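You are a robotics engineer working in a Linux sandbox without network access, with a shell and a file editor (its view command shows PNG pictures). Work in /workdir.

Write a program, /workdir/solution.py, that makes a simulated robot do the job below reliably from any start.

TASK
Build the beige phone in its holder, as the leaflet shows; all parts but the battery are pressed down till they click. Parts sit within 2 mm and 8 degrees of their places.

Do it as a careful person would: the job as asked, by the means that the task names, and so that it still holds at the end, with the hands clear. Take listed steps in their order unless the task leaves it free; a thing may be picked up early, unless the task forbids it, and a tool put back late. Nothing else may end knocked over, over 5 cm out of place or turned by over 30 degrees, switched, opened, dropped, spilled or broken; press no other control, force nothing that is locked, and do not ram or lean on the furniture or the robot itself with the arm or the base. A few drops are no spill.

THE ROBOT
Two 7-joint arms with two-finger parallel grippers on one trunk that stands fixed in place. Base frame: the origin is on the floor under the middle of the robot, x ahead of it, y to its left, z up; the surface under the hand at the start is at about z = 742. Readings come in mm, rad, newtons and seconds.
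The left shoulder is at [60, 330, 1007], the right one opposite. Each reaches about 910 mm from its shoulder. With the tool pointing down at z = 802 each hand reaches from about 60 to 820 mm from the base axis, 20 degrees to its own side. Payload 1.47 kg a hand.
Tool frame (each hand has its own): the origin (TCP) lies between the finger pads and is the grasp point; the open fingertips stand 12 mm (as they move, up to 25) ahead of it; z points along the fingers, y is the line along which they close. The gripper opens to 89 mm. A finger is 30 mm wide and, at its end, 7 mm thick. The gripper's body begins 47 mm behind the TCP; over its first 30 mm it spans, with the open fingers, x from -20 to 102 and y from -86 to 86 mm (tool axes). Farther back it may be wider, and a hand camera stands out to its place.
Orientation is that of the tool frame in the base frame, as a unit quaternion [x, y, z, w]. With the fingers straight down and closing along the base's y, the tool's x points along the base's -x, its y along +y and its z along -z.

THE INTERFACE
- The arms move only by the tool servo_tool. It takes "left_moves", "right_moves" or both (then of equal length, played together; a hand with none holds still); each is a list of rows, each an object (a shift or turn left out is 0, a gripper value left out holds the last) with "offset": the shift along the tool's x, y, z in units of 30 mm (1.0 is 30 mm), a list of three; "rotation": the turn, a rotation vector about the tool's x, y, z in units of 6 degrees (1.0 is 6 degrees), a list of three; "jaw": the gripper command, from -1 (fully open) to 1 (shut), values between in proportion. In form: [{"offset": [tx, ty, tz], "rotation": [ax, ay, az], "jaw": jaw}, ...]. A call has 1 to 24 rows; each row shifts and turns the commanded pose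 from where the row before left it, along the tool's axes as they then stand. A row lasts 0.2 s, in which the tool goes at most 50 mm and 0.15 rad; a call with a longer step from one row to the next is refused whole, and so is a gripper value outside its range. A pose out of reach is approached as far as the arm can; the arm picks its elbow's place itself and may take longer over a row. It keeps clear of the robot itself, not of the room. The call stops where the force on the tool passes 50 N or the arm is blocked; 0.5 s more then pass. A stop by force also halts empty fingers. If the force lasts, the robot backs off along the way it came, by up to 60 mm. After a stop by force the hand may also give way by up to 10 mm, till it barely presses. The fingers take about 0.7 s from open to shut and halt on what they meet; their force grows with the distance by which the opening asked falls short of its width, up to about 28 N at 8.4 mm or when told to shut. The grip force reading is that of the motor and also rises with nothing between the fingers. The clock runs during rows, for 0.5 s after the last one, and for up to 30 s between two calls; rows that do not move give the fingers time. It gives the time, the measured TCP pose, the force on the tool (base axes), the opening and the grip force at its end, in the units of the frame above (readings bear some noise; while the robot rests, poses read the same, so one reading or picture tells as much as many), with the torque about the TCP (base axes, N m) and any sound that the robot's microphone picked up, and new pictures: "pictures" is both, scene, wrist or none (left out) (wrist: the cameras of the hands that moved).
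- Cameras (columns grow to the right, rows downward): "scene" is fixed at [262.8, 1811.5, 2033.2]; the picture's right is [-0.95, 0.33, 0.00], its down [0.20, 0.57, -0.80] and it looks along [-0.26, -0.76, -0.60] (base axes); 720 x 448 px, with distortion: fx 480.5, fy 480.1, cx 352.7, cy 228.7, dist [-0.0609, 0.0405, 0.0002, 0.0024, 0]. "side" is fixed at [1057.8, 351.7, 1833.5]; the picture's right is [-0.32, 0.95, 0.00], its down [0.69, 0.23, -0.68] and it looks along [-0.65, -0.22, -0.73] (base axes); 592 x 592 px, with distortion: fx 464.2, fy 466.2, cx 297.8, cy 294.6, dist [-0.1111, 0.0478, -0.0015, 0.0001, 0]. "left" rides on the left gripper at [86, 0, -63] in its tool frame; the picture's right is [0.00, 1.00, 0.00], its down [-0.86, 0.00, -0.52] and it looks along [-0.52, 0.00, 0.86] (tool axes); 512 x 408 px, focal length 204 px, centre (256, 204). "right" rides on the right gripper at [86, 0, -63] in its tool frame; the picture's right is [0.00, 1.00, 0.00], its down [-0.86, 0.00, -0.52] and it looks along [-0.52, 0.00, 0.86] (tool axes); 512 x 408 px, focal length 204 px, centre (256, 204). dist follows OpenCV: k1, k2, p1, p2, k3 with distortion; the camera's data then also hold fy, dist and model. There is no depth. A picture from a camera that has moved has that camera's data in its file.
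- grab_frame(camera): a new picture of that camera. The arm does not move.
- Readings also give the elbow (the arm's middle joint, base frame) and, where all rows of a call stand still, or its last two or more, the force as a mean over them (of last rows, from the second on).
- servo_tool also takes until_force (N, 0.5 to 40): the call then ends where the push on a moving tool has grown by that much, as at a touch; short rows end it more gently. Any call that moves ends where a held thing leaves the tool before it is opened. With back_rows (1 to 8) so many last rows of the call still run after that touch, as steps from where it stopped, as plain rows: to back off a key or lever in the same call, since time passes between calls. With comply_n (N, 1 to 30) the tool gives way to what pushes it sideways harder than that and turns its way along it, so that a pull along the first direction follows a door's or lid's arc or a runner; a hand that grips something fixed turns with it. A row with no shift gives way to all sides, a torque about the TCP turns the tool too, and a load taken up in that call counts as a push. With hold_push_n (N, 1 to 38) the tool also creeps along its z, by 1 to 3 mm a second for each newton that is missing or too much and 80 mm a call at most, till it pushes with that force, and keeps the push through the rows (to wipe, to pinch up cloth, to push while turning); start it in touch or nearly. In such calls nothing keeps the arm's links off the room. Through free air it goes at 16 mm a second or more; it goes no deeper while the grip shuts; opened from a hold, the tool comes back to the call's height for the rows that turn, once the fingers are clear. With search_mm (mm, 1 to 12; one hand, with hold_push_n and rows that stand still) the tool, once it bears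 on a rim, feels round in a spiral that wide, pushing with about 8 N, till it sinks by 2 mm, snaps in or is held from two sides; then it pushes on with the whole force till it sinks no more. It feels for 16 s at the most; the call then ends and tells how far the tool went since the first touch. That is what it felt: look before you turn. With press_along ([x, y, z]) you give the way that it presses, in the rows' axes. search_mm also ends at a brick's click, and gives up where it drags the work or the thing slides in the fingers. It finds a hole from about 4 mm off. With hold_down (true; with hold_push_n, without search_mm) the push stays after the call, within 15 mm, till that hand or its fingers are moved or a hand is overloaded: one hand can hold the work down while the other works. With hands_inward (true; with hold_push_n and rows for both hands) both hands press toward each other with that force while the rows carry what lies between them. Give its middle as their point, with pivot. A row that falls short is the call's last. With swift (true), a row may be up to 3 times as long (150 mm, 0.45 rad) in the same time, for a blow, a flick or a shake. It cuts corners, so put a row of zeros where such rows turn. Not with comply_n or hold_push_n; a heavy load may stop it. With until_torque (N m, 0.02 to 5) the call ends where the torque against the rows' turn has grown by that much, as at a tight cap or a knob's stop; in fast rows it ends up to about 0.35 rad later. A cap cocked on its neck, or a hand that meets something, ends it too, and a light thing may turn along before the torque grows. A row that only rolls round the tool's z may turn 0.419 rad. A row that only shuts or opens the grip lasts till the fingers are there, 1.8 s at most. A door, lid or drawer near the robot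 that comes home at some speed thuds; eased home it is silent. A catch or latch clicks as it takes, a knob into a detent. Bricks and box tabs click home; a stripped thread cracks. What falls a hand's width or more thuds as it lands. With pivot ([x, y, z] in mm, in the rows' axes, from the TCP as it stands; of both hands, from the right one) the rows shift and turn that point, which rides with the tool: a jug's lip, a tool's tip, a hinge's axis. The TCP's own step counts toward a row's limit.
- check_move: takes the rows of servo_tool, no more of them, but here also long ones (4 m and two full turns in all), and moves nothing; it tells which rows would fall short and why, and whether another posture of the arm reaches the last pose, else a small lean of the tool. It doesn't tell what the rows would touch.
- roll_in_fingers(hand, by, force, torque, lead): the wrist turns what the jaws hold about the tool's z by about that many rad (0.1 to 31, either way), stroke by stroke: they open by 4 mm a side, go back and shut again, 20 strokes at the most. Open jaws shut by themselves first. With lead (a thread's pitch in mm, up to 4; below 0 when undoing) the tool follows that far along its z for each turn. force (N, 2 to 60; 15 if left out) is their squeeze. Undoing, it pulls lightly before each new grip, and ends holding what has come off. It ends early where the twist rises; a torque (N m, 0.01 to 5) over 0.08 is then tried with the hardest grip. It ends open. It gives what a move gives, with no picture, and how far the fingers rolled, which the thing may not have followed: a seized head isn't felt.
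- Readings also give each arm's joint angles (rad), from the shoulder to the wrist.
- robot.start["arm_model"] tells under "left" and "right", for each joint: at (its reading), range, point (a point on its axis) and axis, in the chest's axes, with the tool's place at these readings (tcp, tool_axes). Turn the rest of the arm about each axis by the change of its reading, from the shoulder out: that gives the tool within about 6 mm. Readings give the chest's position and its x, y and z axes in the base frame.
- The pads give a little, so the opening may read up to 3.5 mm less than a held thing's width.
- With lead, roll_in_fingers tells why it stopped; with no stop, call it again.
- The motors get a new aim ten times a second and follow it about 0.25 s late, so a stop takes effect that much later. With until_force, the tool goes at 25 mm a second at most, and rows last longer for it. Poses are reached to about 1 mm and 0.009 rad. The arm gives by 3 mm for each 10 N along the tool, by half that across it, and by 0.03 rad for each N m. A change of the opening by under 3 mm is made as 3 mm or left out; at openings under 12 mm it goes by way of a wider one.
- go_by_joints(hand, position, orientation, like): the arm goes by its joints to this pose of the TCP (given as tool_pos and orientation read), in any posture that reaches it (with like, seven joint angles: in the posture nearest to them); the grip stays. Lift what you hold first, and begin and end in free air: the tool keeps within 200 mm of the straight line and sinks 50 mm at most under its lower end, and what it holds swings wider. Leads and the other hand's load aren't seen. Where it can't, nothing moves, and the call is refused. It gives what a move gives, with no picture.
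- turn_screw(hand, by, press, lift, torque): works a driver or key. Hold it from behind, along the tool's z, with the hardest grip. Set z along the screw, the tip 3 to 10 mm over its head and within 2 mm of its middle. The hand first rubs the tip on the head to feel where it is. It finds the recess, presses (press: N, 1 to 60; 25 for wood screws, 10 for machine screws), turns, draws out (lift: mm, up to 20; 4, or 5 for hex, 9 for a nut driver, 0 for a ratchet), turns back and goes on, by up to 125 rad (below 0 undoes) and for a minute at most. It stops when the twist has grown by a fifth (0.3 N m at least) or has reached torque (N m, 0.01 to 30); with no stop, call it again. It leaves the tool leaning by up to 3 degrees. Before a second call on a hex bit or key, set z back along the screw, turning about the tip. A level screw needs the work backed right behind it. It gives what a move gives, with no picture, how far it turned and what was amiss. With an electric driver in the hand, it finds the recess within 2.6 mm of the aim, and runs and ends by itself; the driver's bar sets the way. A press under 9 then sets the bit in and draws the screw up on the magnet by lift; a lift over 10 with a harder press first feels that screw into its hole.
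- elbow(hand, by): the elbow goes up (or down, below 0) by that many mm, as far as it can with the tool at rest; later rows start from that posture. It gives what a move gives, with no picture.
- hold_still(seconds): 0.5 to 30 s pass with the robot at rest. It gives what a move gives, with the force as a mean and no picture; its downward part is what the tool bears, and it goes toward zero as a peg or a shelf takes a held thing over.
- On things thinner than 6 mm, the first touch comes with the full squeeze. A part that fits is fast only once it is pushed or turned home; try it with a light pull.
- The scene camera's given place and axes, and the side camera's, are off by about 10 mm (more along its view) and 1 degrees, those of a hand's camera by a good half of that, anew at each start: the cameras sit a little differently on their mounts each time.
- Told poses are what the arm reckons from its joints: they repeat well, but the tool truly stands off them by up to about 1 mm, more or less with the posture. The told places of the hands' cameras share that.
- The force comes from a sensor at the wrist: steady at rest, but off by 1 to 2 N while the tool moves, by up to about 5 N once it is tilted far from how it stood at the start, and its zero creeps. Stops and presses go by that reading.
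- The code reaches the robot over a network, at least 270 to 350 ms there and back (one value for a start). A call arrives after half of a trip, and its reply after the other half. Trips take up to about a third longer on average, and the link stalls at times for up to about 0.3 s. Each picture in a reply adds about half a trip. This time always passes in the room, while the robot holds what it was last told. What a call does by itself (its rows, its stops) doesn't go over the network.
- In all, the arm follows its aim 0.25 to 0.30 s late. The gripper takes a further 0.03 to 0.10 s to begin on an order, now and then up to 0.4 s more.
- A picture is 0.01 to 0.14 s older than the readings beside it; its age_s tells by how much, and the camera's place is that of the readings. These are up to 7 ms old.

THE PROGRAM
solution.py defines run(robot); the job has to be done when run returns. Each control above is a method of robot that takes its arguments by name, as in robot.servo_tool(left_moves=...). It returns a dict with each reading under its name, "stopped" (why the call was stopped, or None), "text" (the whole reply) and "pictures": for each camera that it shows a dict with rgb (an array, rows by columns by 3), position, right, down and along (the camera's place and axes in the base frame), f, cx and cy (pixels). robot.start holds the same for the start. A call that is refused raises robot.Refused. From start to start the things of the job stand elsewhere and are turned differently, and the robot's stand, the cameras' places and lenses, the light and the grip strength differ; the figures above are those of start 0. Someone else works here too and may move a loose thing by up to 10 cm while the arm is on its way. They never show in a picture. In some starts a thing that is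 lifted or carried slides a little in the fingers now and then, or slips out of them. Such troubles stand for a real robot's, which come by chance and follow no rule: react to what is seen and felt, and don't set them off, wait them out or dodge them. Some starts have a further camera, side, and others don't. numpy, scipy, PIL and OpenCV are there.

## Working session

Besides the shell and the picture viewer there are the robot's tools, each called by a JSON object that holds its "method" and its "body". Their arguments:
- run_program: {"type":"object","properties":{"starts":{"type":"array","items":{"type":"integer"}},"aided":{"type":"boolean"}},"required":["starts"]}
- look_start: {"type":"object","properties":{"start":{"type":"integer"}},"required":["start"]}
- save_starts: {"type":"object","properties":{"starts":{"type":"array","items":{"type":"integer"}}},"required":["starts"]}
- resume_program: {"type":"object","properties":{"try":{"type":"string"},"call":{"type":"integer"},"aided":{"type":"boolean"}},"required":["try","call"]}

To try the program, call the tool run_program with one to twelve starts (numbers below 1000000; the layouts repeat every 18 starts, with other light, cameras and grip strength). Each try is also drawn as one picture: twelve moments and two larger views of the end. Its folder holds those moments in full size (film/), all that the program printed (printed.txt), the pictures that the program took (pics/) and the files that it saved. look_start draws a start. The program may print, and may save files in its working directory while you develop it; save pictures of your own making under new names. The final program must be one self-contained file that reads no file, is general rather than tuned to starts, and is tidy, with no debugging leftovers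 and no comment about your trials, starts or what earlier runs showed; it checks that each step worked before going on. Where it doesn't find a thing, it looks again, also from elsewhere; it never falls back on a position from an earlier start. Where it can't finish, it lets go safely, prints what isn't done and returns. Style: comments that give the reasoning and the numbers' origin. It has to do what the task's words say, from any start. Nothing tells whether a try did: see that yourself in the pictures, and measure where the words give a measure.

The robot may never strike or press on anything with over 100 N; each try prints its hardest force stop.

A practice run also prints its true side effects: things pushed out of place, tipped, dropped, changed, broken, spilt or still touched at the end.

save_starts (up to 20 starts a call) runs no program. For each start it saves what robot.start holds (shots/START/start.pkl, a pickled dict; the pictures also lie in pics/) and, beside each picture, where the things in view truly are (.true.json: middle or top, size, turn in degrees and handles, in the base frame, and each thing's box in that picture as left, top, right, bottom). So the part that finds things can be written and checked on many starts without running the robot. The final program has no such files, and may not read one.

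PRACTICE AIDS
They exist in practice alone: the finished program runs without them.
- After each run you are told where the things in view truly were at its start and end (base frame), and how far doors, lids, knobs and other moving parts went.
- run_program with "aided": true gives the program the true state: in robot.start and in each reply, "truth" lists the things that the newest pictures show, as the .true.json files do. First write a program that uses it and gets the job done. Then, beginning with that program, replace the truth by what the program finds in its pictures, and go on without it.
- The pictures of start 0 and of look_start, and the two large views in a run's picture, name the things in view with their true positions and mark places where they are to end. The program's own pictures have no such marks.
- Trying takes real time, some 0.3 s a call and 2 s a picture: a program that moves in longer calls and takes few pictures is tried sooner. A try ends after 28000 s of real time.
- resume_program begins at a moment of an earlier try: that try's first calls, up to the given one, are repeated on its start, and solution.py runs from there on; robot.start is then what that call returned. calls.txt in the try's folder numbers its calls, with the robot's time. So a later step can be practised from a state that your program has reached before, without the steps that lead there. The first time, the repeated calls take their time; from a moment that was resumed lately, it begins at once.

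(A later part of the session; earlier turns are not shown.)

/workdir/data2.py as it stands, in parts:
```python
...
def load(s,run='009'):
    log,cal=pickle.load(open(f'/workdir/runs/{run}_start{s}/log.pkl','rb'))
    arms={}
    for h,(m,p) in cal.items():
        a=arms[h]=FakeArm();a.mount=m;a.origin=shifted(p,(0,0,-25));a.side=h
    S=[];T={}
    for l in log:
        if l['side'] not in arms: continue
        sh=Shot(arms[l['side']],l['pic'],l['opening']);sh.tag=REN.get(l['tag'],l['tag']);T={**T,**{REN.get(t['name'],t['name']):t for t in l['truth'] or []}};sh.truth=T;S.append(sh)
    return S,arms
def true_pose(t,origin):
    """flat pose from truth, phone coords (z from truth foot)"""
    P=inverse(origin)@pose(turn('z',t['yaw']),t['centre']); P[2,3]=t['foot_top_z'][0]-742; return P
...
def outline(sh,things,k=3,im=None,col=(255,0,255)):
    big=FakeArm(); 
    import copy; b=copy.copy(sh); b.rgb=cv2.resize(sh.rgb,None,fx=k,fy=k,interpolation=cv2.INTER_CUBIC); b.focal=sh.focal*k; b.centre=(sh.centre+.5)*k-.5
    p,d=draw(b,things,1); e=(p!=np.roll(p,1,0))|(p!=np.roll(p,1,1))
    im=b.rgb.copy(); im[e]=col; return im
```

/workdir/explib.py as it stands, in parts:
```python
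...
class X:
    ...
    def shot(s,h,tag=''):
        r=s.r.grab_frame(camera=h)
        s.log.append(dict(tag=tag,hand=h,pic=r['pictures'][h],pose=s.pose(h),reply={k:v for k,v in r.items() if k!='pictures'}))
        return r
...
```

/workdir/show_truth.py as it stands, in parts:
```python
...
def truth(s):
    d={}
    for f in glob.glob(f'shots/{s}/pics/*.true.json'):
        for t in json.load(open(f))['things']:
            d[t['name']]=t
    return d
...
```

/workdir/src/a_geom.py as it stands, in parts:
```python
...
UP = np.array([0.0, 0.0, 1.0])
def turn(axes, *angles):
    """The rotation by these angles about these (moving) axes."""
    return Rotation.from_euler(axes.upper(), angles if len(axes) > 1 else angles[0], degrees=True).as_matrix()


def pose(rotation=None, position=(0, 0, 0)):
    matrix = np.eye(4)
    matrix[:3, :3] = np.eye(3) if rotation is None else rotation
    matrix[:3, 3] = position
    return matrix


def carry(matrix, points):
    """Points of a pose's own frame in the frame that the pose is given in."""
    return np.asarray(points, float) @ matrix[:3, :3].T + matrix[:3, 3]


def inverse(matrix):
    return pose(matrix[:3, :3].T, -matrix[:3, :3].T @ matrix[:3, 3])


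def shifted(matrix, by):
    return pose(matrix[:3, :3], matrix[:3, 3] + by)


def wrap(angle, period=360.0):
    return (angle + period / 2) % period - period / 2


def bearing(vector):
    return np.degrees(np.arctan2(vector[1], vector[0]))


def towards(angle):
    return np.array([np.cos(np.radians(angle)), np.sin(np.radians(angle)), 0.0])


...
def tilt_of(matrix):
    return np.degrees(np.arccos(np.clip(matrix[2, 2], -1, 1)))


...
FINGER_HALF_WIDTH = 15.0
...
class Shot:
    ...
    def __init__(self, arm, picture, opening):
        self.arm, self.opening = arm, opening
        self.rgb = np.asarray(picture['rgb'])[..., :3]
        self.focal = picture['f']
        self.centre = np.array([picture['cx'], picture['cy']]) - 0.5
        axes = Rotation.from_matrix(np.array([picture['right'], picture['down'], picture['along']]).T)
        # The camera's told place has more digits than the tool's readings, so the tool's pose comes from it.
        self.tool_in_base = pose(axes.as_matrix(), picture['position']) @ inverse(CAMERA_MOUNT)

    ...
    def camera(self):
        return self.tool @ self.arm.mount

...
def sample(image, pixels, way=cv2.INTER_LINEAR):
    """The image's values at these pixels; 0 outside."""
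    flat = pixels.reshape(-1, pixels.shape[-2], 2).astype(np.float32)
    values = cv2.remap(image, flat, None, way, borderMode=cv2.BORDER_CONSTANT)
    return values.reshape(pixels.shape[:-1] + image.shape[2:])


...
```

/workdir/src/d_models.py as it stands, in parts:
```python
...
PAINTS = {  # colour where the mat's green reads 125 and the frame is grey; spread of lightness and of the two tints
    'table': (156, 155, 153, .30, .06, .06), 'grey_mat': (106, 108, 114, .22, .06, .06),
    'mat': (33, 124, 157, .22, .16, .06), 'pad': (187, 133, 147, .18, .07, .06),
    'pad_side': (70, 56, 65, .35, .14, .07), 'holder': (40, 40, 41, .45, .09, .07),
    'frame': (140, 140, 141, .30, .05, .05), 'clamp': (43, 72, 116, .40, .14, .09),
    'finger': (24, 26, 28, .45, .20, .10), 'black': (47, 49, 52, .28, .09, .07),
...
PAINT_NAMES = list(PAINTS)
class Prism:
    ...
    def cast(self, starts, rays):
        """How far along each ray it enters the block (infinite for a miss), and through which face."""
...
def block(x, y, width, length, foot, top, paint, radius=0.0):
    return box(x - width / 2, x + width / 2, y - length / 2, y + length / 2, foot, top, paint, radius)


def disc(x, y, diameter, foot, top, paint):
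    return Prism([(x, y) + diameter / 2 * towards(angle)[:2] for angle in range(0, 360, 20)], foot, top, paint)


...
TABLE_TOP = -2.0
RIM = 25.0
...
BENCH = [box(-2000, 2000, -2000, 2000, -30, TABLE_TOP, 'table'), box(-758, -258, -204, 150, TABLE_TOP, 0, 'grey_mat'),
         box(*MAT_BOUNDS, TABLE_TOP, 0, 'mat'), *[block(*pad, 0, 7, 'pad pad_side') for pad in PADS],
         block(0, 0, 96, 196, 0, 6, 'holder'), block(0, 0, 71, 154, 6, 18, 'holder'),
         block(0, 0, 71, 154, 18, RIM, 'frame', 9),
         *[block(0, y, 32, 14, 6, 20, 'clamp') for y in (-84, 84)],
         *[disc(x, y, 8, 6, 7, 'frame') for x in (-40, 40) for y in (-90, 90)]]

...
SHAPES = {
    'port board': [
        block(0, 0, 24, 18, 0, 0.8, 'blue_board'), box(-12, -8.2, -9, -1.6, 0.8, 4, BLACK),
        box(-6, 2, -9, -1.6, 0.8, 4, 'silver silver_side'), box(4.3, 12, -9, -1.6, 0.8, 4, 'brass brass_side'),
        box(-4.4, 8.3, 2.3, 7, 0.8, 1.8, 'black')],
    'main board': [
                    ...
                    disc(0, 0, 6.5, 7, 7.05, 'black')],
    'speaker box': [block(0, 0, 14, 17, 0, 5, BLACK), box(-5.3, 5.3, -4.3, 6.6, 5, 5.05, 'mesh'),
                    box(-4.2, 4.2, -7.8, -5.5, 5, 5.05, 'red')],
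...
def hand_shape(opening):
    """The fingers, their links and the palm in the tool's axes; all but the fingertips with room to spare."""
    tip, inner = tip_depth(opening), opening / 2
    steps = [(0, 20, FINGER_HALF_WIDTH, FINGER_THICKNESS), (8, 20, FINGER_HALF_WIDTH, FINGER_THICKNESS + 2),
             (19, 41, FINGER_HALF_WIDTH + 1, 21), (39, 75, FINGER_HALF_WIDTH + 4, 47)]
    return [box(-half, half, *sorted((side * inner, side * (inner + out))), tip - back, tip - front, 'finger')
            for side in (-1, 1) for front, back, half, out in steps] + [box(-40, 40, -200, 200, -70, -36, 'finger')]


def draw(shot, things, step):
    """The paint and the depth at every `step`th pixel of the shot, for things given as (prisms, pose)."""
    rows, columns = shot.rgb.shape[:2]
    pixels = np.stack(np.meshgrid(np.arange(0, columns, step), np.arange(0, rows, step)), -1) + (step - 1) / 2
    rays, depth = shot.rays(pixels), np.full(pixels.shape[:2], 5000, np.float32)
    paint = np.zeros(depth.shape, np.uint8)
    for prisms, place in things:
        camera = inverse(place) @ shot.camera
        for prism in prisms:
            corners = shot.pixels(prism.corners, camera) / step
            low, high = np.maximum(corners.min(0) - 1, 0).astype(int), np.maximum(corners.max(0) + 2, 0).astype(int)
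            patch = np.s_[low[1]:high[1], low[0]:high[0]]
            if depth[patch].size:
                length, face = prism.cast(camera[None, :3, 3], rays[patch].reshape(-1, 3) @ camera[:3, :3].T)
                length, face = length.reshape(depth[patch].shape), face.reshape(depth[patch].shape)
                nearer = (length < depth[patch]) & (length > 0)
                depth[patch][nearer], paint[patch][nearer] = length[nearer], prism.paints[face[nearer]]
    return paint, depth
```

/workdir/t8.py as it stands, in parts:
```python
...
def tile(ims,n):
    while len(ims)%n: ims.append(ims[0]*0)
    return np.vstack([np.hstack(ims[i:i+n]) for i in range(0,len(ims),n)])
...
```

View /workdir/v/a.png

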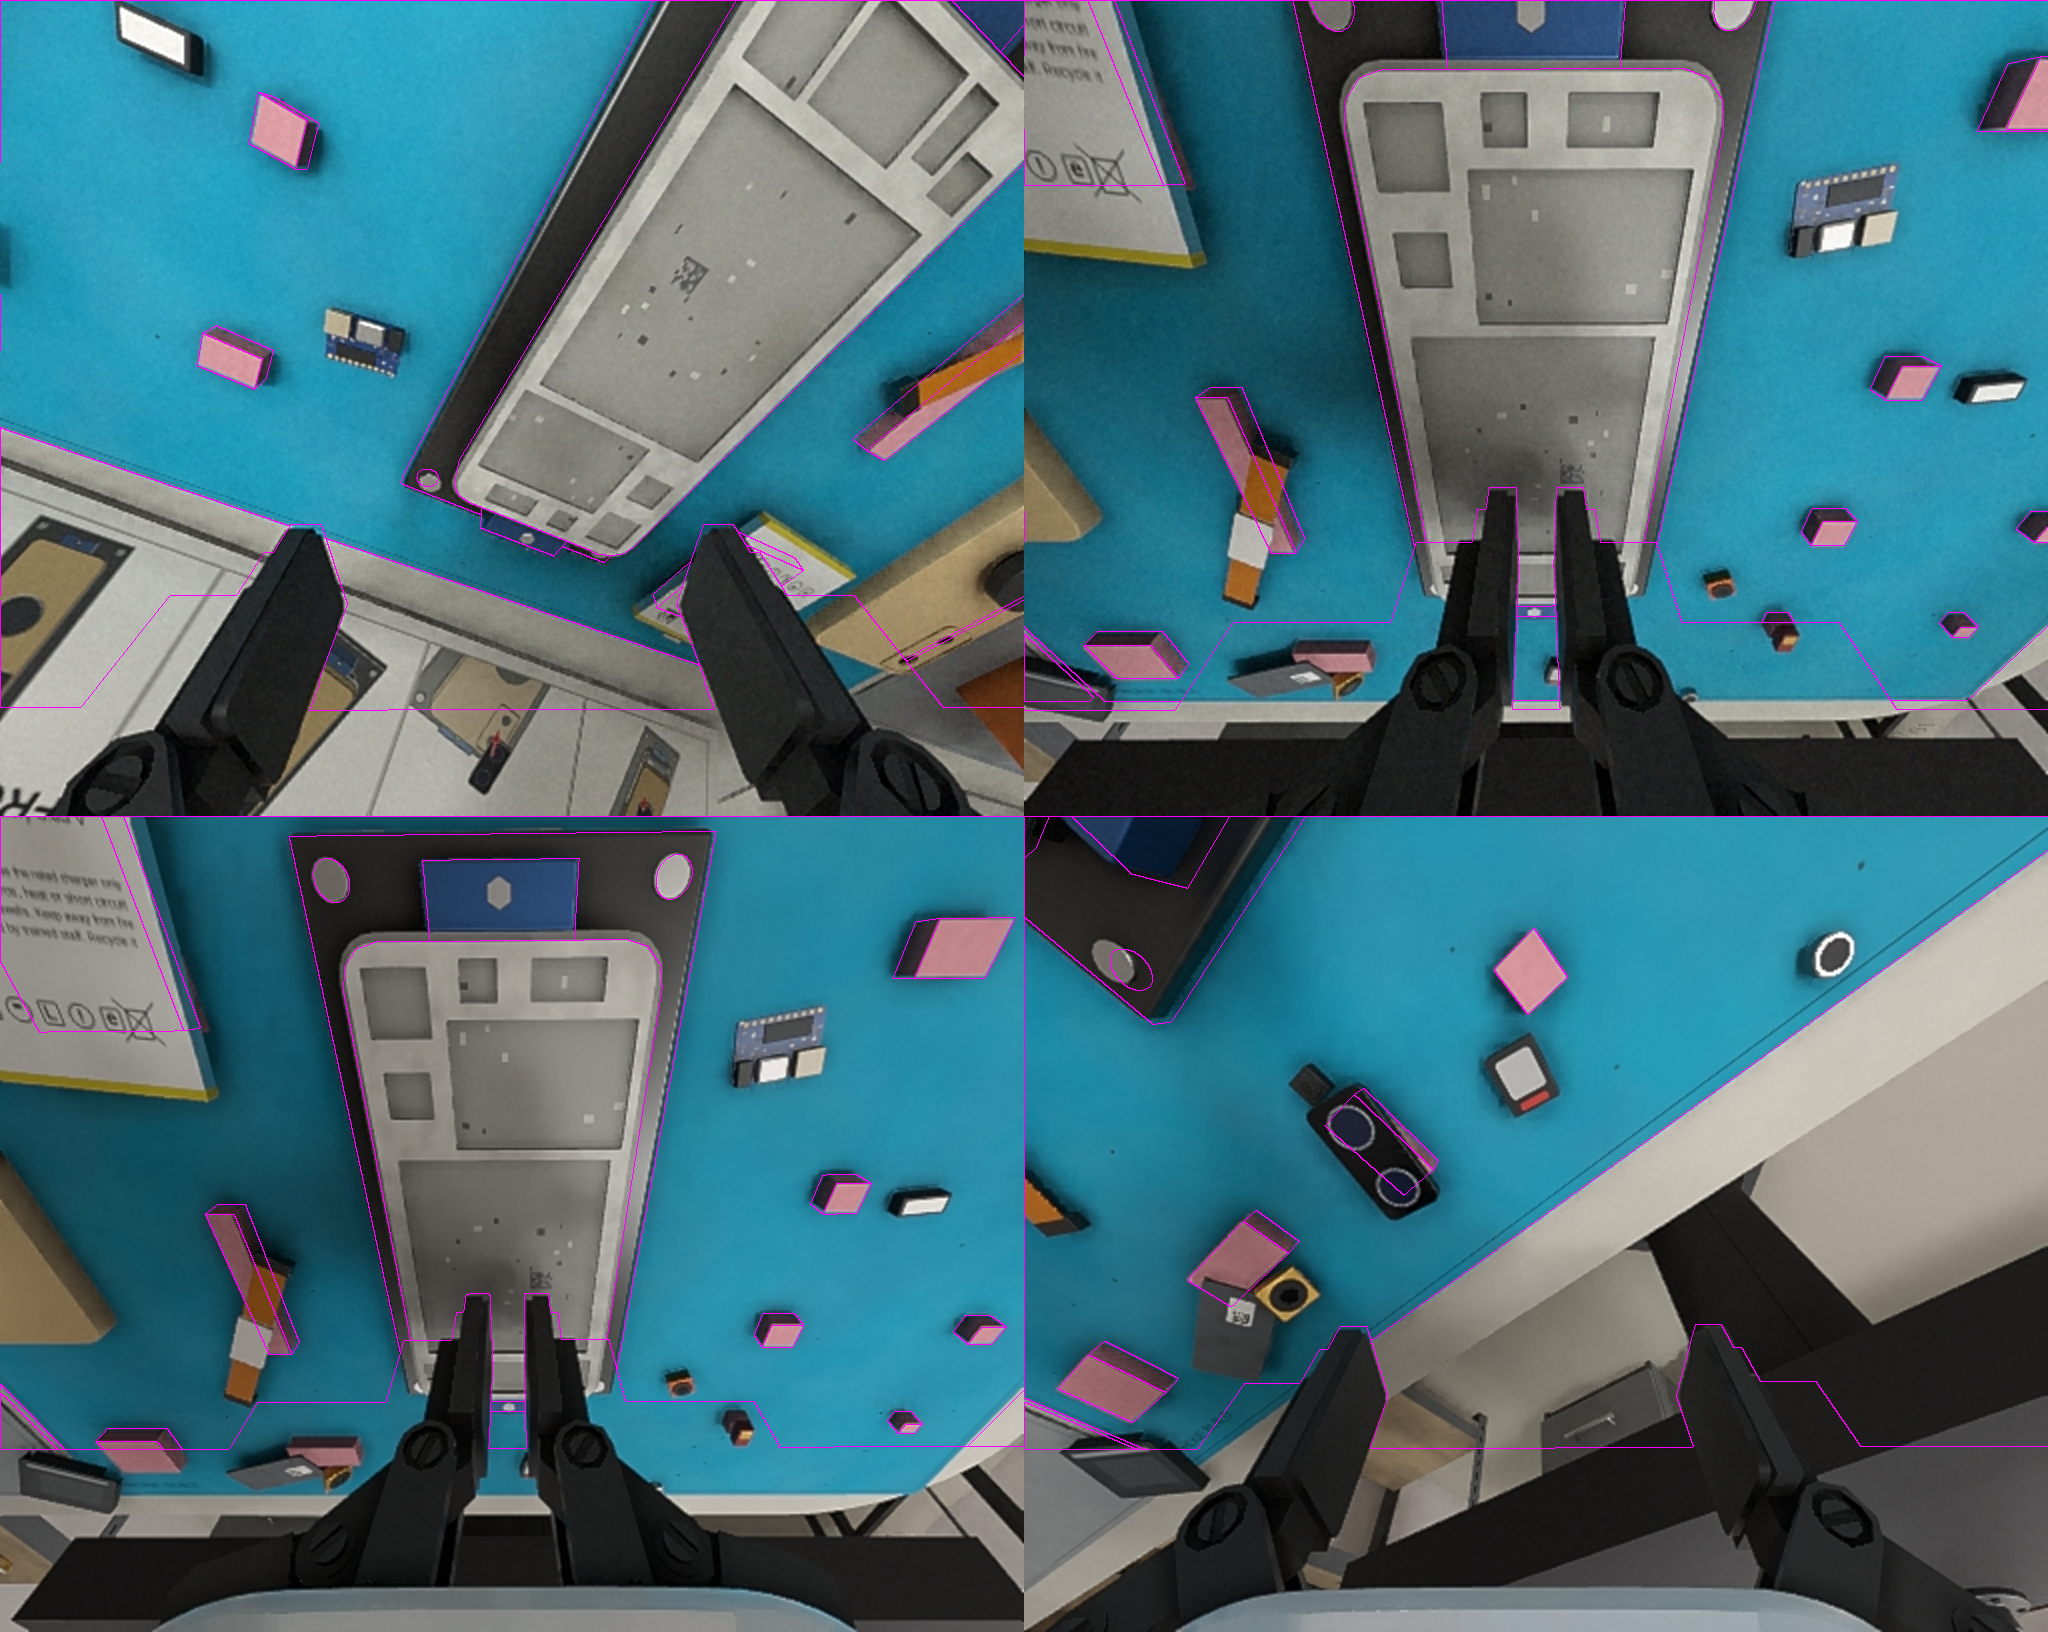

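```bash
cd /workdir; python3 - <<'E'
s=open('src/d_models.py').read()
s=s.replace("(19, 41, FINGER_HALF_WIDTH + 1, 21), (39, 75, FINGER_HALF_WIDTH + 4, 47)]","(19, 41, FINGER_HALF_WIDTH + 1, 16), (38, 52, FINGER_HALF_WIDTH + 4, 24), (50, 75, FINGER_HALF_WIDTH + 4, 45)]")
s=s.replace("block(0, 0, 71, 154, 18, RIM, 'frame', 9)","block(0, 0, 72, 156, 18, RIM, 'frame', 9)")
s=s.replace("[disc(x, y, 8, 6, 7, 'frame')","[disc(x, y, 8, 6, 8, 'frame')")
s+='''

class Heights:
    """The top of the highest thing over each spot of the bench."""
    STEP = 0.5
    LOW, HIGH = np.array([-420.0, -330.0]), np.array([380.0, 300.0])

    def __init__(self, things, below=None):
        columns, rows = ((self.HIGH - self.LOW) / self.STEP).astype(int)
        self.map = np.full((rows, columns), TABLE_TOP, np.float32) if below is None else below.map.copy()
        for prisms, place in things:
            for prism in prisms:
                cells = self.cells(carry(place, prism.corners))
                patch = np.s_[cells[:, 1].min():cells[:, 1].max() + 1, cells[:, 0].min():cells[:, 0].max() + 1]
                spots = np.stack(np.mgrid[patch][::-1], -1).reshape(-1, 2) * self.STEP + self.LOW
                sky = carry(inverse(place), np.c_[spots, np.full(len(spots), 200.0)])
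                drop = prism.cast(sky, -place[None, 2, :3])[0]
                self.map[patch] = np.maximum(self.map[patch], 200 - drop.reshape(self.map[patch].shape))

    def cells(self, points):
        return np.clip(np.rint((points[..., :2] - self.LOW) / self.STEP), 0,
                       np.array(self.map.shape[::-1]) - 1).astype(int)

    def at(self, points):
        cells = self.cells(points)
        return self.map[cells[..., 1], cells[..., 0]]

    def grown(self, by):
        """The same with everything this much wider all round, or narrower if `by` is below 0."""
        other = Heights([], self)
        reach = cv2.getStructuringElement(cv2.MORPH_ELLIPSE, (2 * round(abs(by) / self.STEP) + 1,) * 2)
        other.map = (cv2.dilate if by > 0 else cv2.erode)(self.map, reach)
        return other
'''
open('src/d_models.py','w').write(s)
E
cat > src/e_vision.py <<'E'
# ---------------------------------------------------------------------------------------------
# Finding parts. A guess at a part's pose scores by how much better the part's paints explain the
# pixels that it covers than what is known to lie behind it, and by the contrast along its edges.
# ---------------------------------------------------------------------------------------------
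RANDOM = np.random.default_rng(0)
ODD_COLOUR = -4.0   # log-likelihood of a colour that fits nothing: 1 pixel in 5, spread over all colours
EDGE_WORTH = 6.0    # a millimetre of sharp edge counts as this much log-likelihood times mm2


def tints(rgb):
    """Lightness, red against green, and green against blue. The 10 keeps the grain of dark pixels in bounds."""
    mix = np.array([[1 / 3, 1 / 3, 1 / 3], [1, -1, 0], [0, 1, -1]], np.float32)
    return np.log(np.asarray(rgb, np.float32) + 10) @ mix.T


PAINT_TINTS = tints([paint[:3] for paint in PAINTS.values()])
PAINT_SPREADS = np.array([paint[3:] for paint in PAINTS.values()], np.float32)
PAINT_PEAKS = -np.log(PAINT_SPREADS.prod(1)) - 2.6


def paint_fit(colours, paints):
    """Log-likelihood of the colours under these paints; Student's t, since blur and shadow stray far."""
    misses = (colours - PAINT_TINTS[paints]) / PAINT_SPREADS[paints]
    squares = np.einsum('...i,...i', misses, misses)
    return np.maximum(PAINT_PEAKS[paints] - 4.5 * np.log1p(squares / 6), ODD_COLOUR)


def spread_over(count):
    """Evenly scattered points in the unit square (the R2 sequence)."""
    return (0.5 + np.arange(count)[:, None] * np.array([0.7548777, 0.5698403])) % 1


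SIGHT_LINES = np.array([np.sqrt(1 - (2 * v - 1) ** 2) * towards(137.508 * i) + (2 * v - 1) * UP
                        for i, v in enumerate((np.arange(300) + 0.5) / 300)], np.float32)


class Sketch:
    """About `count` points on the faces of some prisms, points on their edges, and from where each shows."""

    def __init__(self, prisms, count):
        self.prisms = prisms
        size = np.ptp(np.concatenate([prism.corners for prism in prisms]), axis=0)
        spacing = np.sqrt((size[0] * size[1] + size[2] * (size[0] + size[1])) / count)
        faces = [face for prism in prisms for face in self.face_points(prism, spacing)]
        self.points, self.normals, self.areas, self.paints = map(np.array, zip(*faces))
        self.shown = self.showing(self.points + 0.02 * self.normals)
        used = self.shown.any(0)
        self.points, self.normals, self.areas = (values[used].astype(np.float32)
                                                 for values in (self.points, self.normals, self.areas))
        self.paints, self.shown = self.paints[used], self.shown[:, used]
        edges = [edge for prism in prisms for edge in self.edge_points(prism, 1.5 * spacing)]
        self.edges, self.runs, outside = (np.array(values, np.float32) for values in zip(*edges))
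        self.edges_shown = self.showing(outside)

    @staticmethod
    def face_points(prism, spacing):
        low, size = prism.outline.min(0), np.ptp(prism.outline, axis=0)
        spots = low + size * spread_over(max(6, int(size.prod() / spacing ** 2)))
        area = size.prod() / len(spots)
        for spot in spots[(spots @ prism.normals[2:, :2].T <= prism.offsets[2:]).all(1)]:
            yield (*spot, prism.top), UP, area, prism.paints[0]
            yield (*spot, prism.foot), -UP, area, prism.paints[1]
        height = prism.top - prism.foot
        for i, (start, end) in enumerate(zip(prism.outline, np.roll(prism.outline, -1, 0)) if height > 0.5 else ()):
            area = np.linalg.norm(end - start) * height
            spots = spread_over(int(np.ceil(area / spacing ** 2 / 1.5)))
            for along, up in spots:
                yield ((*(start + along * (end - start)), prism.foot + up * height), prism.normals[2 + i],
                       area / len(spots), prism.paints[2 + i])

    @staticmethod
    def edge_points(prism, spacing):
        foot, top = prism.corners.reshape(2, -1, 3)
        lines = list(zip(top, np.roll(top, -1, 0)))
        if prism.top - prism.foot > 1.5:
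            lines += list(zip(foot, np.roll(foot, -1, 0))) + (list(zip(foot, top)) if len(top) == 4 else [])
        for start, end in lines:
            count = int(np.ceil(np.linalg.norm(end - start) / spacing))
            for along in (np.arange(count) + 0.5) / count:
                point = start + along * (end - start)
                yield point, (end - start) / count, point + 0.01 * np.sign(point - prism.corners.mean(0))

    def showing(self, points):
        starts, rays = np.tile(points, (len(SIGHT_LINES), 1)), np.repeat(SIGHT_LINES, len(points), 0)
        return np.all([np.isinf(prism.cast(starts, rays)[0]) for prism in self.prisms], 0).reshape(-1, len(points))


class View:
    """A shot with its colours evened out and its edges drawn, ready to judge guesses."""

    def __init__(self, shot):
        self.shot, self.camera = shot, shot.camera
        rgb = shot.rgb * shot.arm.white
        self.bare = draw(shot, [(BENCH, np.eye(4)), (hand_shape(shot.opening), shot.tool)])
        self.colours = tints(rgb * (125 / self.light(rgb))[..., None])
        # The edge map is the colours' structure tensor at twice the size, each edge scaled to a peak near 1.
        fine = cv2.resize(cv2.GaussianBlur(np.sqrt(rgb + 10), (0, 0), 0.6), None, fx=2, fy=2,
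                          interpolation=cv2.INTER_CUBIC)
        across, down = (cv2.Sobel(fine, cv2.CV_32F, *order, scale=0.25) for order in ((1, 0), (0, 1)))
        tensor = np.dstack([np.einsum('...i,...i', a, b) for a, b in ((across, across), (across, down), (down, down))])
        self.edges = tensor / (cv2.dilate(tensor[..., 0] + tensor[..., 2], np.ones((5, 5))) + 1.0)[..., None]
        self.behind = self.depth = None

    def light(self, rgb):
        """The mat's green near each pixel, which tells how brightly that part of the picture is lit."""
        small = cv2.resize(rgb, self.bare[0].shape[::-1], interpolation=cv2.INTER_AREA)
        mat = ((self.bare[0] == PAINT_NAMES.index('mat')) & is_mat_blue(small)).astype(np.float32)
        green = np.log(small[..., 1] + 1) * mat
        mean = (green.sum() + np.log(125)) / (mat.sum() + 1)
        near = (cv2.GaussianBlur(green, (0, 0), 12) + 0.02 * mean) / (cv2.GaussianBlur(mat, (0, 0), 12) + 0.02)
        return cv2.resize(np.exp(near).astype(np.float32), rgb.shape[1::-1])

    def expect(self, things):
        """Sets what is known to lie on the bench, as (prisms, pose) pairs."""
        paint, depth = draw(self.shot, things, self.bare)
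        size, near = self.colours.shape[1::-1], np.ones((3, 3), np.uint8)
        # The drawing may be a pixel or two off, so the neighbouring paints may explain a pixel too.
        fit = np.max([paint_fit(self.colours, cv2.resize(paints, size, interpolation=cv2.INTER_NEAREST))
                      for paints in (paint, cv2.erode(paint, near), cv2.dilate(paint, near))], 0)
        self.behind = np.dstack([self.colours, fit])
        self.depth = cv2.resize(depth, size, interpolation=cv2.INTER_NEAREST)

    def project(self, places, points):
        """For each pose and point its pixel, its depth, and whether nothing known hides it."""
        local = places[:, :3, :3] @ points.T + places[:, :3, 3:]
        depth = np.maximum(local[:, 2], 1)
        pixels = np.stack([local[:, i] * self.shot.focal / depth + self.shot.centre[i] for i in (0, 1)], -1)
        return pixels, depth, depth < sample(self.depth, pixels, cv2.INTER_NEAREST) + 1.5

    def terms(self, sketch, poses):
        """For each pose: the area in view, its own fit, the fit of what lies behind, edge length, edge contrast."""
        places = (inverse(self.camera) @ poses).astype(np.float32)
        eyes = -np.einsum('hji,hj->hi', places[:, :3, :3], places[:, :3, 3])
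        lines = (eyes @ SIGHT_LINES.T).argmax(1)
        pixels, depth, free = self.project(places, sketch.points)
        facing = eyes @ sketch.normals.T - (sketch.points * sketch.normals).sum(1)
        areas = np.maximum(facing, 0) * sketch.areas * (sketch.shown[lines] & free)
        areas /= np.linalg.norm(eyes, axis=1)[:, None]
        seen = sample(self.behind, pixels)
        own = paint_fit(seen[..., :3], sketch.paints)
        pixels, depth, free = self.project(places, sketch.edges)
        runs = places[:, :3, :3] @ sketch.runs.T
        across, down = ((runs[:, i] - runs[:, 2] * (pixels[..., i] - self.shot.centre[i]) / self.shot.focal)
                        * (sketch.edges_shown[lines] & free) for i in (0, 1))
        tensor = sample(self.edges, 2 * pixels + 0.5)
        lengths = np.hypot(across, down)
        contrast = tensor[..., 0] * down ** 2 - 2 * tensor[..., 1] * across * down + tensor[..., 2] * across ** 2
        return np.array([areas.sum(1), (areas * own).sum(1), (areas * seen[..., 3]).sum(1),
                         lengths.sum(1), (contrast / (lengths + 1e-6)).sum(1)])

    def score(self, sketch, poses):
        _, own, behind, length, contrast = self.terms(sketch, poses)
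        return own - behind + EDGE_WORTH * (contrast - 0.2 * length)


def is_mat_blue(rgb):
    red, green, blue = np.moveaxis(rgb.astype(np.float32), -1, 0)
    return (red < 0.55 * green) & (green > 0.68 * blue) & (blue > 0.9 * green) & (blue > 45)
E
python3 - <<'E'
s=open('/workdir/src/d_models.py').read()
s=s.replace('''def draw(shot, things, step):
    """The paint and the depth at every `step`th pixel of the shot, for things given as (prisms, pose)."""
''','''def draw(shot, things, before=None, step=2):
    """The paint and the depth at every `step`th pixel of the shot, for things given as (prisms, pose)."""
''').replace('''    rays, depth = shot.rays(pixels), np.full(pixels.shape[:2], 5000, np.float32)
    paint = np.zeros(depth.shape, np.uint8)
''','''    rays = shot.rays(pixels)
    before = before or (np.zeros(rays.shape[:2], np.uint8), np.full(rays.shape[:2], 5000, np.float32))
    paint, depth = before[0].copy(), before[1].copy()
''')
open('/workdir/src/d_models.py','w').write(s)
s=open('/workdir/src/a_geom.py').read()
s=s.replace("self.centre = np.array([picture['cx'], picture['cy']]) - 0.5","self.centre = np.array([picture['cx'], picture['cy']], np.float32) - 0.5").replace("self.focal = picture['f']","self.focal = float(picture['f'])")
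open('/workdir/src/a_geom.py','w').write(s)
s=open('/workdir/data2.py').read()
s=s.replace("draw(b,things,1)","draw(b,things,None,1)")
s=s.replace("    return S,arms","""    for a in arms.values():
        v=[]
        for sh in [x for x in S if x.arm is a and x.tag=='cal']:
            p,d=draw(sh,[(BENCH,np.eye(4)),(hand_shape(sh.opening),sh.tool)]); v.append(sh.rgb[::2,::2][p==PAINT_NAMES.index('frame')])
        v=np.concatenate(v).astype(float); a.white=np.median(v[:,1:2]/np.maximum(v,1),0).astype(np.float32)
    return S,arms""")
open('/workdir/data2.py','w').write(s)
E
cat > t13.py <<'E'
from data2 import *
S,A=load(12)
t=time.time(); SK={n:Sketch(SHAPES[n],300) for n in SHAPES}; print('sketch',time.time()-t,{n:(len(k.points),len(k.edges)) for n,k in SK.items()})
t=time.time(); H=Heights([(BENCH,np.eye(4))]); print('heights',time.time()-t)
for sh in S:
    if sh.tag in SHAPES and sh.truth[sh.tag]['tilt']==0:
        t0=time.time(); v=View(sh); t1=time.time(); v.expect([]); t2=time.time()
        P=true_pose(sh.truth[sh.tag],sh.arm.origin)
        ps=np.array([shifted(P,(dx,0,0)) for dx in(-3,-2,-1,0,1,2,3,30)]); print(f'{sh.tag:17s}',v.score(SK[sh.tag],ps).round(),v.terms(SK[sh.tag],ps)[:,3].round())
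t3=time.time(); v.score(SK['speaker box'],np.repeat(ps,25,0)); print(t1-t0,t2-t1,time.time()-t3)
E
python3 t13.py
```

```text
sketch 1.4932622909545898 {'port board': (564, 172), 'main board': (574, 192), 'front camera': (481, 138), 'earpiece': (505, 118), 'wide camera': (499, 134), 'main camera': (506, 142), 'speaker box': (518, 130), 'vibration motor': (379, 90), 'headphone socket': (495, 112), 'battery': (574, 220), 'flex cable': (461, 170), 'lower cover': (528, 142), 'upper cover': (566, 166), 'back shell': (556, 168), 'camera window': (549, 172)}
heights 0.3829782009124756
battery           [27191. 28403. 29828. 30497. 29358. 28962. 28175.  3802.] [  4039.  16004. -14594.    769.    137.]
battery           [24217. 25228. 26041. 26651. 25277. 24952. 23896.  1084.] [  3716.  13763. -12781.    785.    175.]
front camera      [  97.  215.  309.  448.  315.  210.   94. -614.] [  67.   99. -248.   87.   34.]
front camera      [ 108.  208.  309.  353.  232.  114.   24. -670.] [  77.   45. -272.   83.   23.]
upper cover       [ 7526.  8140.  8450.  8425.  7707.  6825.  6195. -5756.] [1997. 7527. -787.  366.   92.]
upper cover       [ 5883.  6400.  7172.  6600.  6432.  5617.  4982. -5515.] [ 1859.  5280. -1412.   333.    51.]
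back shell        [57623. 58743. 61806. 60483. 58480. 56454. 54584.  6461.] [  8503.  27527. -33093.    691.    115.]
back shell        [60057. 61751. 64566. 62484. 60742. 58316. 55750.  5072.] [  9009.  26862. -35513.    831.    184.]
camera window     [ 2601.  3227.  3846.  3479.  2646.  1989.  1460. -4548.] [  672.  1058. -2345.   321.    77.]
camera window     [ 1306.  1888.  2334.  2071.  1421.  1020.   707. -3499.] [  638.  -218. -2088.   293.    92.]
port board        [  826.  1037.  1251.  1738.  1391.   960.   586. -3432.] [  431.   186. -1427.   192.    59.]
port board        [ 1022.  1251.  1482.  1869.  1522.  1195.   932. -3049.] [  411.   387. -1423.   185.    47.]
earpiece          [  342.   436.   502.   555.   389.   247.   138. -1139.] [ 132.  129. -426.  115.   23.]
earpiece          [  346.   432.   519.   613.   453.   286.   126. -1200.] [ 146.   88. -444.  112.   36.]
wide camera       [  138.   243.   343.   391.   233.    -1.  -153. -1045.] [ 124.  -50. -399.  116.   30.]
wide camera       [   43.   166.   224.   340.   291.   105.   -85. -1123.] [ 128. -186. -452.  111.   35.]
headphone socket  [ -38.  148.  318.  375.  192.   97.  -73. -861.] [ 102.   31. -307.   89.   24.]
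headphone socket  [ -41.   81.  236.  389.  284.   77.  -88. -978.] [ 111.   -2. -343.   86.   25.]
vibration motor   [  76.  229.  337.  329.  192.   30.  -98. -516.] [  63.   72. -217.   63.   19.]
vibration motor   [  45.  181.  302.  329.  244.   89.  -52. -488.] [  67.   43. -240.   58.   19.]
speaker box       [  284.   595.   844.  1221.   833.   688.   474. -1929.] [ 233.  331. -790.  163.   49.]
speaker box       [  225.   527.   744.  1170.   903.   768.   504. -1742.] [ 243.  208. -809.  155.   57.]
0.04842233657836914 0.026659727096557617 0.0064814090728759766
```

```bash
cd /workdir; cat > src/f_search.py <<'E'
class Search:
    """Looks for one part in some views, given what else lies on the bench."""
    LEVEL = np.array([1, 1, 0.3, 0, 0, 1])  # which of x, y, z and the turns about them a climb may change
    FREE = np.ones(6)

    def __init__(self, part, views, things, bare, heights):
        self.part, self.views = part, views
        self.bare, self.heights = bare, heights
        for view in views:
            view.expect(things)

    def settled(self, poses, sketch):
        """The poses raised out of the bench, or lowered till they lie on something."""
        points = (poses[:, :3, :3] @ sketch.hull.T + poses[:, :3, 3:]).transpose(0, 2, 1)
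        cells = self.bare.cells(points)
        least, most = ((heights.map[cells[..., 1], cells[..., 0]] - points[..., 2]).max(1)
                       for heights in (self.bare, self.heights))
        poses = poses.copy()
        poses[:, 2, 3] += np.clip(0, least - 0.3, most + 0.3)
        return poses

    def shares(self, poses, count):
        """How much each view counts for each pose: the `count` nearest that have it in sight."""
        middles = poses[:, :3, :3] @ self.part.middle + poses[:, :3, 3]
        ring = self.part.size[:2].mean() / 2 * np.array([towards(angle) for angle in range(0, 360, 72)]) + 3 * UP
        shares = []
        for view in self.views:
            places = inverse(view.camera) @ np.tile(np.eye(4), (len(poses), 1, 1))
            places[:, :3, 3] = carry(inverse(view.camera), middles)
            sight = middles - view.camera[:3, 3]
            distance = np.linalg.norm(sight, axis=1)
            shares.append(view.project(places, ring)[2].mean(1) ** 3 * (100 / distance) ** 2 * -sight[:, 2] / distance)
        shares = np.array(shares)
        shares *= shares >= np.sort(shares, 0)[-min(count, len(shares))]
        return shares / (shares.sum(0) + 0.01)

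    def scores(self, poses, shares, sketch):
        total = np.zeros(len(poses))
        for view, share in zip(self.views, shares):
            for chunk in np.array_split(np.flatnonzero(share > 0), 1 + np.count_nonzero(share) // 2000):
                if len(chunk):
                    total[chunk] += share[chunk] * view.score(sketch, poses[chunk])
        return total

    def climb(self, poses, sketch, freedom, first, last, rounds, tries=16):
        """Improves each pose by random steps that shrink from `first` to `last` mm. The best comes first."""
        shares = self.shares(poses, 3)
        poses = self.settled(poses, sketch)
        scores, index = self.scores(poses, shares, sketch), np.arange(len(poses))
        levers = np.r_[1, 1, 1, 2 / np.array([self.part.size[1], self.part.size[0], self.part.size[:2].max()])]
        for step in np.geomspace(first, last, rounds):
            count = len(poses) * tries
            steps = RANDOM.normal(size=(count, 6)) * step * freedom * levers * (RANDOM.random((count, 6)) < 0.6)
            tried = np.repeat(poses, tries, 0)
            tilts = Rotation.from_rotvec(steps[:, 3:] * (1, 1, 0)).as_matrix()
            turned = Rotation.from_rotvec(steps[:, 3:] * UP).as_matrix() @ tried[:, :3, :3] @ tilts
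            tried[:, :3, 3] += steps[:, :3] + (tried[:, :3, :3] - turned) @ self.part.middle
            tried[:, :3, :3] = turned
            tried = self.settled(tried, sketch)
            gained = self.scores(tried, np.repeat(shares, tries, 1), sketch).reshape(-1, tries)
            better = gained.max(1) > scores
            poses[better] = tried[index * tries + gained.argmax(1)][better]
            scores = np.maximum(scores, gained.max(1))
        order = np.argsort(-scores)
        return poses[order], scores[order]

    def spots(self):
        """Points of the bench where some view shows one of the part's paints that nothing known explains."""
        found, cell = [], max(3.0, self.part.size[:2].min() / 4)
        for view in self.views:
            seen, depth = view.behind[::2, ::2], view.depth[::2, ::2]
            gain = np.max([paint_fit(seen[..., :3], paint) for paint in self.part.paints], 0) - seen[..., 3]
            rows, columns = np.nonzero((cv2.blur(gain, (2, 2)) > 2) & (view.bare[0] != PAINT_NAMES.index('finger')))
            points = carry(view.camera, view.shot.rays(2 * np.c_[columns, rows]) * depth[rows, columns, None])
            points += (view.camera[:3, 3] - points) * 3 / (view.camera[2, 3] - points[:, 2:])
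            found.append(points[np.linalg.norm(points - view.camera[:3, 3], axis=1) < 230])
        found = np.concatenate(found)
        found = found[((found[:, :2] > BENCH_LOW) & (found[:, :2] < BENCH_HIGH)).all(1)]
        return found[np.unique(np.rint(found[:, :2] / cell), axis=0, return_index=True)[1]]

    def guesses(self, spots, turns):
        poses = np.tile(np.eye(4), (len(spots), len(turns), 1, 1))
        poses[..., :3, :3] = turns
        poses[..., :3, 3] = spots[:, None] - turns @ self.part.middle
        return poses.reshape(-1, 4, 4)

    def best_apart(self, poses, scores, count):
        """The best poses that differ from each other."""
        kept = []
        for candidate in poses[np.argsort(-scores)[:40 * count]]:
            if len(kept) < count and not any(self.part.apart(candidate, other) < self.part.size[:2].min() / 3
                                             for other in kept):
                kept.append(candidate)
        return np.array(kept)

    def run(self, near=None, within=np.inf):
        """The part's best pose and its score, or None."""
        part, spots = self.part, self.spots()
        if near is not None:
            spots = np.r_[[near], spots[np.linalg.norm((spots - near)[:, :2], axis=1) < within]]
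        if not len(spots):
            return None
        poses = self.settled(self.guesses(spots, part.rests), part.rough)
        poses = self.best_apart(poses, self.scores(poses, self.shares(poses, 2), part.rough), 24)
        coarse = max(1.5, part.size[:2].min() / 8)
        poses = self.best_apart(*self.climb(poses, part.rough, self.LEVEL, coarse, 0.7, 8), 6)
        level, level_scores = self.climb(poses, part.fine, self.LEVEL, 0.8, 0.15, 10)
        # A part may also lean on something, any way round.
        leans = Rotation.from_rotvec([towards(way) * tilt for way in range(0, 360, 30) for tilt in (15, 30, 45)],
                                     degrees=True).as_matrix()
        poses = np.concatenate([self.guesses(carry(each, [part.middle]), leans @ each[:3, :3]) for each in level[:4]])
        poses = np.r_[level[:2], self.climb(poses, part.rough, self.LEVEL, coarse, 1.0, 2, 8)[0][:14]]
        poses = self.climb(poses, part.rough, self.FREE, coarse, 0.6, 10)[0][:4]
        leaning, leaning_scores = self.climb(poses, part.fine, self.FREE, 1.0, 0.15, 16, 24)
        self.debug = (level[0], level_scores[0], leaning[0], leaning_scores[0])
        if leaning_scores[0] > 1.08 * abs(level_scores[0]) + 40:
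            return leaning[0], leaning_scores[0]
        return level[0], level_scores[0]
E
cat > src/e_zparts.py <<'E'
BENCH_LOW, BENCH_HIGH = np.array([-305, -240]), np.array([290, 195])  # the mat and a hand's width round it


class Part:
    def __init__(self, name, period):
        self.name, self.period, self.prisms = name, period, SHAPES[name]
        corners = np.concatenate([prism.corners for prism in self.prisms])
        self.size = np.ptp(corners, axis=0)
        self.middle = np.array([0, 0, 0.6 * self.size[2]])
        self.rough, self.fine = Sketch(self.prisms, 40), Sketch(self.prisms, 250)
        tops = self.fine.shown[-1] & (self.fine.normals[:, 2] > 0)
        share = np.bincount(self.fine.paints[tops], self.fine.areas[tops], len(PAINTS)) / self.fine.areas[tops].sum()
        self.paints = np.flatnonzero(share > 0.08)
        step = 30 if self.size[:2].max() < 20 else 15 if self.size[:2].max() < 60 else 9
        self.rests = [turn('z', yaw) for yaw in range(0, period or 1, step)]
        if self.size[:2].max() < 20:
            faces = [turn('x', 180), turn('x', 90)] + [turn('y', 90)] * (period > 90) + [turn('x', -90), turn('y', -90)] * (period > 180)
            self.rests += [turn('z', yaw) @ face for face in faces for yaw in range(0, 360, 30)]
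        self.rests = np.array(self.rests)

    def apart(self, a, b):
        """Roughly how far the part's rim moves from one pose to the other."""
        relative = a[:3, :3].T @ b[:3, :3]
        spin = wrap(bearing(relative[:, 0]), self.period) if self.period else 0
        angle = np.hypot(spin, tilt_of(relative))
        return np.linalg.norm(carry(a, self.middle) - carry(b, self.middle)) + np.radians(angle) * self.size[:2].max() / 2


PERIODS = {'front camera': 90, 'wide camera': 90, 'main camera': 90, 'vibration motor': 0, 'earpiece': 180, 'flex cable': 180, 'camera window': 180}
E
python3 - <<'E'
s=open('/workdir/src/e_vision.py').read()
s=s.replace("        self.edges_shown = self.showing(outside)\n","""        self.edges_shown = self.showing(outside)
        corners = np.concatenate([prism.corners[::1 + len(prism.outline) // 8] for prism in prisms if prism.top - prism.foot > 0.3])
        self.hull = np.r_[corners, self.points[self.normals[:, 2] < 0][::2]].astype(np.float32)
""")
open('/workdir/src/e_vision.py','w').write(s)
E
cat > t14.py <<'E'
from data2 import *
cv2.setNumThreads(1)
PARTS={n:Part(n,PERIODS.get(n,360)) for n in SHAPES}
H=Heights([(BENCH,np.eye(4))]); bare=H.grown(-1)
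ORDER=sorted(PARTS,key=lambda n:-PARTS[n].size[:2].prod())
def err(n,P,t,origin):
    T=inverse(origin)@pose(turn('z',t['yaw']),t['centre']); c=carry(P,(0,0,PARTS[n].size[2]/2)); per=PARTS[n].period
    return np.linalg.norm((c-T[:3,3])[:2]),c[2]-(t['centre'][2]-742),wrap(bearing(P[:3,0])-bearing(T[:3,0]),per) if per else 0
def survey(s):
    S,A=load(s); views=[View(sh) for sh in S if sh.tag=='survey' or sh in [x for x in S if x.tag=='cal'][2:4]]; T=[x for x in S if x.tag=='survey'][-1].truth; T={**S[-1].truth,**T}
    known={}; t0=time.time()
    for n in ORDER:
        things=[(SHAPES[m],P) for m,P in known.items()]
        se=Search(PARTS[n],views,things,bare,Heights(things,H).grown(1)); r=se.run(); known[n]=r[0]
        e=err(n,r[0],T[n],S[0].arm.origin); d=se.debug
        bad=e[0]>2.5 or abs(tilt_of(r[0])-T[n]['tilt'])>8 or (abs(e[2])>8 and T[n]['tilt']<20)
        if bad or '-v' in sys.argv: print(f"{'!!' if bad else '  '}{s} {n:17s} at {r[0][:3,3].round()} err {e[0]:.1f} dz {e[1]:.1f} yaw {e[2]:.0f} tilt {tilt_of(r[0]):.0f}/{T[n]['tilt']} level {d[1]:.0f} lean {d[3]:.0f} ({tilt_of(d[2]):.0f})",flush=True)
    print(s,'time',round(time.time()-t0)); pickle.dump(known,open(f'v/known{s}.pkl','wb'))
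if __name__=='__main__':
    for s in [int(a) for a in sys.argv[1:] if a[0]!='-']: survey(s)
E
export OMP_NUM_THREADS=1 OPENBLAS_NUM_THREADS=1; python3 t14.py 12 -v & python3 t14.py 6 -v > v/o2.txt; wait; cat v/o2.txt
```

```text
  12 back shell        at [-206.   15.   -0.] err 1.5 dz 0.2 yaw -0 tilt 0/0 level 62232 lean 62489 (0)
  12 battery           at [-109.   81.    7.] err 0.4 dz -0.3 yaw -0 tilt 0/0 level 26345 lean 26346 (0)
  12 upper cover       at [-260. -184.   -0.] err 0.5 dz -0.3 yaw -1 tilt 0/0 level 6727 lean 6048 (1)
  12 flex cable        at [-110.  -62.    3.] err 0.9 dz 0.6 yaw -0 tilt 6/5 level 5012 lean 5612 (6)
  12 main board        at [213.  13.   5.] err 0.4 dz -0.4 yaw 1 tilt 17/19 level 7625 lean 9021 (17)
  12 lower cover       at [-131. -166.    2.] err 0.9 dz -0.2 yaw 0 tilt 0/5 level 7106 lean 7332 (3)
  12 camera window     at [ -32. -155.    7.] err 1.1 dz -0.6 yaw -1 tilt 0/0 level 3991 lean 4016 (1)
  12 port board        at [80. 52. -0.] err 1.0 dz -0.3 yaw -0 tilt 0/0 level 2294 lean 2297 (0)
  6 back shell        at [-202.   37.    0.] err 1.2 dz 0.7 yaw -1 tilt 0/0 level 62140 lean 62460 (0)
  6 battery           at [-107.   81.    7.] err 0.6 dz -0.3 yaw -0 tilt 0/0 level 26550 lean 26540 (0)
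  6 upper cover       at [-255. -150.   -0.] err 2.4 dz -0.3 yaw 1 tilt 0/0 level 7689 lean 7349 (0)
  6 flex cable        at [-129.  -35.   -0.] err 0.9 dz -0.1 yaw -1 tilt 0/0 level 5993 lean 6007 (1)
!!6 main board        at [185. 119.   8.] err 1.3 dz 8.1 yaw 2 tilt 31/0 level 1551 lean 5711 (31)
  6 lower cover       at [ -99. -150.    2.] err 1.0 dz -0.2 yaw 0 tilt 0/0 level 7345 lean 7351 (1)
  6 camera window     at [ -26. -155.    7.] err 0.5 dz -0.8 yaw 0 tilt 0/0 level 3950 lean 3974 (2)
  6 port board        at [156.  -4.   0.] err 0.5 dz 0.2 yaw -0 tilt 0/0 level 2219 lean 2227 (1)Traceback (most recent call last):
  File "/workdir/t14.py", line 20, in <module>
    for s in [int(a) for a in sys.argv[1:] if a[0]!='-']: survey(s)
                                                          ~~~~~~^^^
  File "/workdir/t14.py", line 14, in survey
    se=Search(PARTS[n],views,things,bare,Heights(things,H).grown(1)); r=se.run(); known[n]=r[0]
                                                                        ~~~~~~^^
  File "/workdir/src/f_search.py", line 104, in run
    poses = self.best_apart(poses, self.scores(poses, self.shares(poses, 2), part.rough), 24)
                                                      ~~~~~~~~~~~^^^^^^^^^^
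  File "/workdir/src/f_search.py", line 32, in shares
    shares.append(view.project(places, ring)[2].mean(1) ** 3 * (100 / distance) ** 2 * -sight[:, 2] / distance)
                  ~~~~~~~~~~~~^^^^^^^^^^^^^^
  File "/workdir/src/e_vision.py", line 130, in project
    return pixels, depth, depth < sample(self.depth, pixels, cv2.INTER_NEAREST) + 1.5
                                  ~~~~~~^^^^^^^^^^^^^^^^^^^^^^^^^^^^^^^^^^^^^^^
  File "/workdir/src/a_geom.py", line 124, in sample
    values = cv2.remap(image, flat, None, way, borderMode=cv2.BORDER_CONSTANT)
cv2.error: OpenCV(4.12.0) /io/opencv/modules/imgproc/src/imgwarp.cpp:1713: error: (-215:Assertion failed) dst.cols < SHRT_MAX && dst.rows < SHRT_MAX && src.cols < SHRT_MAX && src.rows < SHRT_MAX in function 'remap'

Traceback (most recent call last):
  File "/workdir/t14.py", line 20, in <module>
    for s in [int(a) for a in sys.argv[1:] if a[0]!='-']: survey(s)
                                                          ~~~~~~^^^
  File "/workdir/t14.py", line 14, in survey
    se=Search(PARTS[n],views,things,bare,Heights(things,H).grown(1)); r=se.run(); known[n]=r[0]
                                                                        ~~~~~~^^
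  File "/workdir/src/f_search.py", line 104, in run
    poses = self.best_apart(poses, self.scores(poses, self.shares(poses, 2), part.rough), 24)
                                                      ~~~~~~~~~~~^^^^^^^^^^
  File "/workdir/src/f_search.py", line 32, in shares
    shares.append(view.project(places, ring)[2].mean(1) ** 3 * (100 / distance) ** 2 * -sight[:, 2] / distance)
                  ~~~~~~~~~~~~^^^^^^^^^^^^^^
  File "/workdir/src/e_vision.py", line 130, in project
    return pixels, depth, depth < sample(self.depth, pixels, cv2.INTER_NEAREST) + 1.5
                                  ~~~~~~^^^^^^^^^^^^^^^^^^^^^^^^^^^^^^^^^^^^^^^
  File "/workdir/src/a_geom.py", line 124, in sample
    values = cv2.remap(image, flat, None, way, borderMode=cv2.BORDER_CONSTANT)
cv2.error: OpenCV(4.12.0) /io/opencv/modules/imgproc/src/imgwarp.cpp:1713: error: (-215:Assertion failed) dst.cols < SHRT_MAX && dst.rows < SHRT_MAX && src.cols < SHRT_MAX && src.rows < SHRT_MAX in function 'remap'
```

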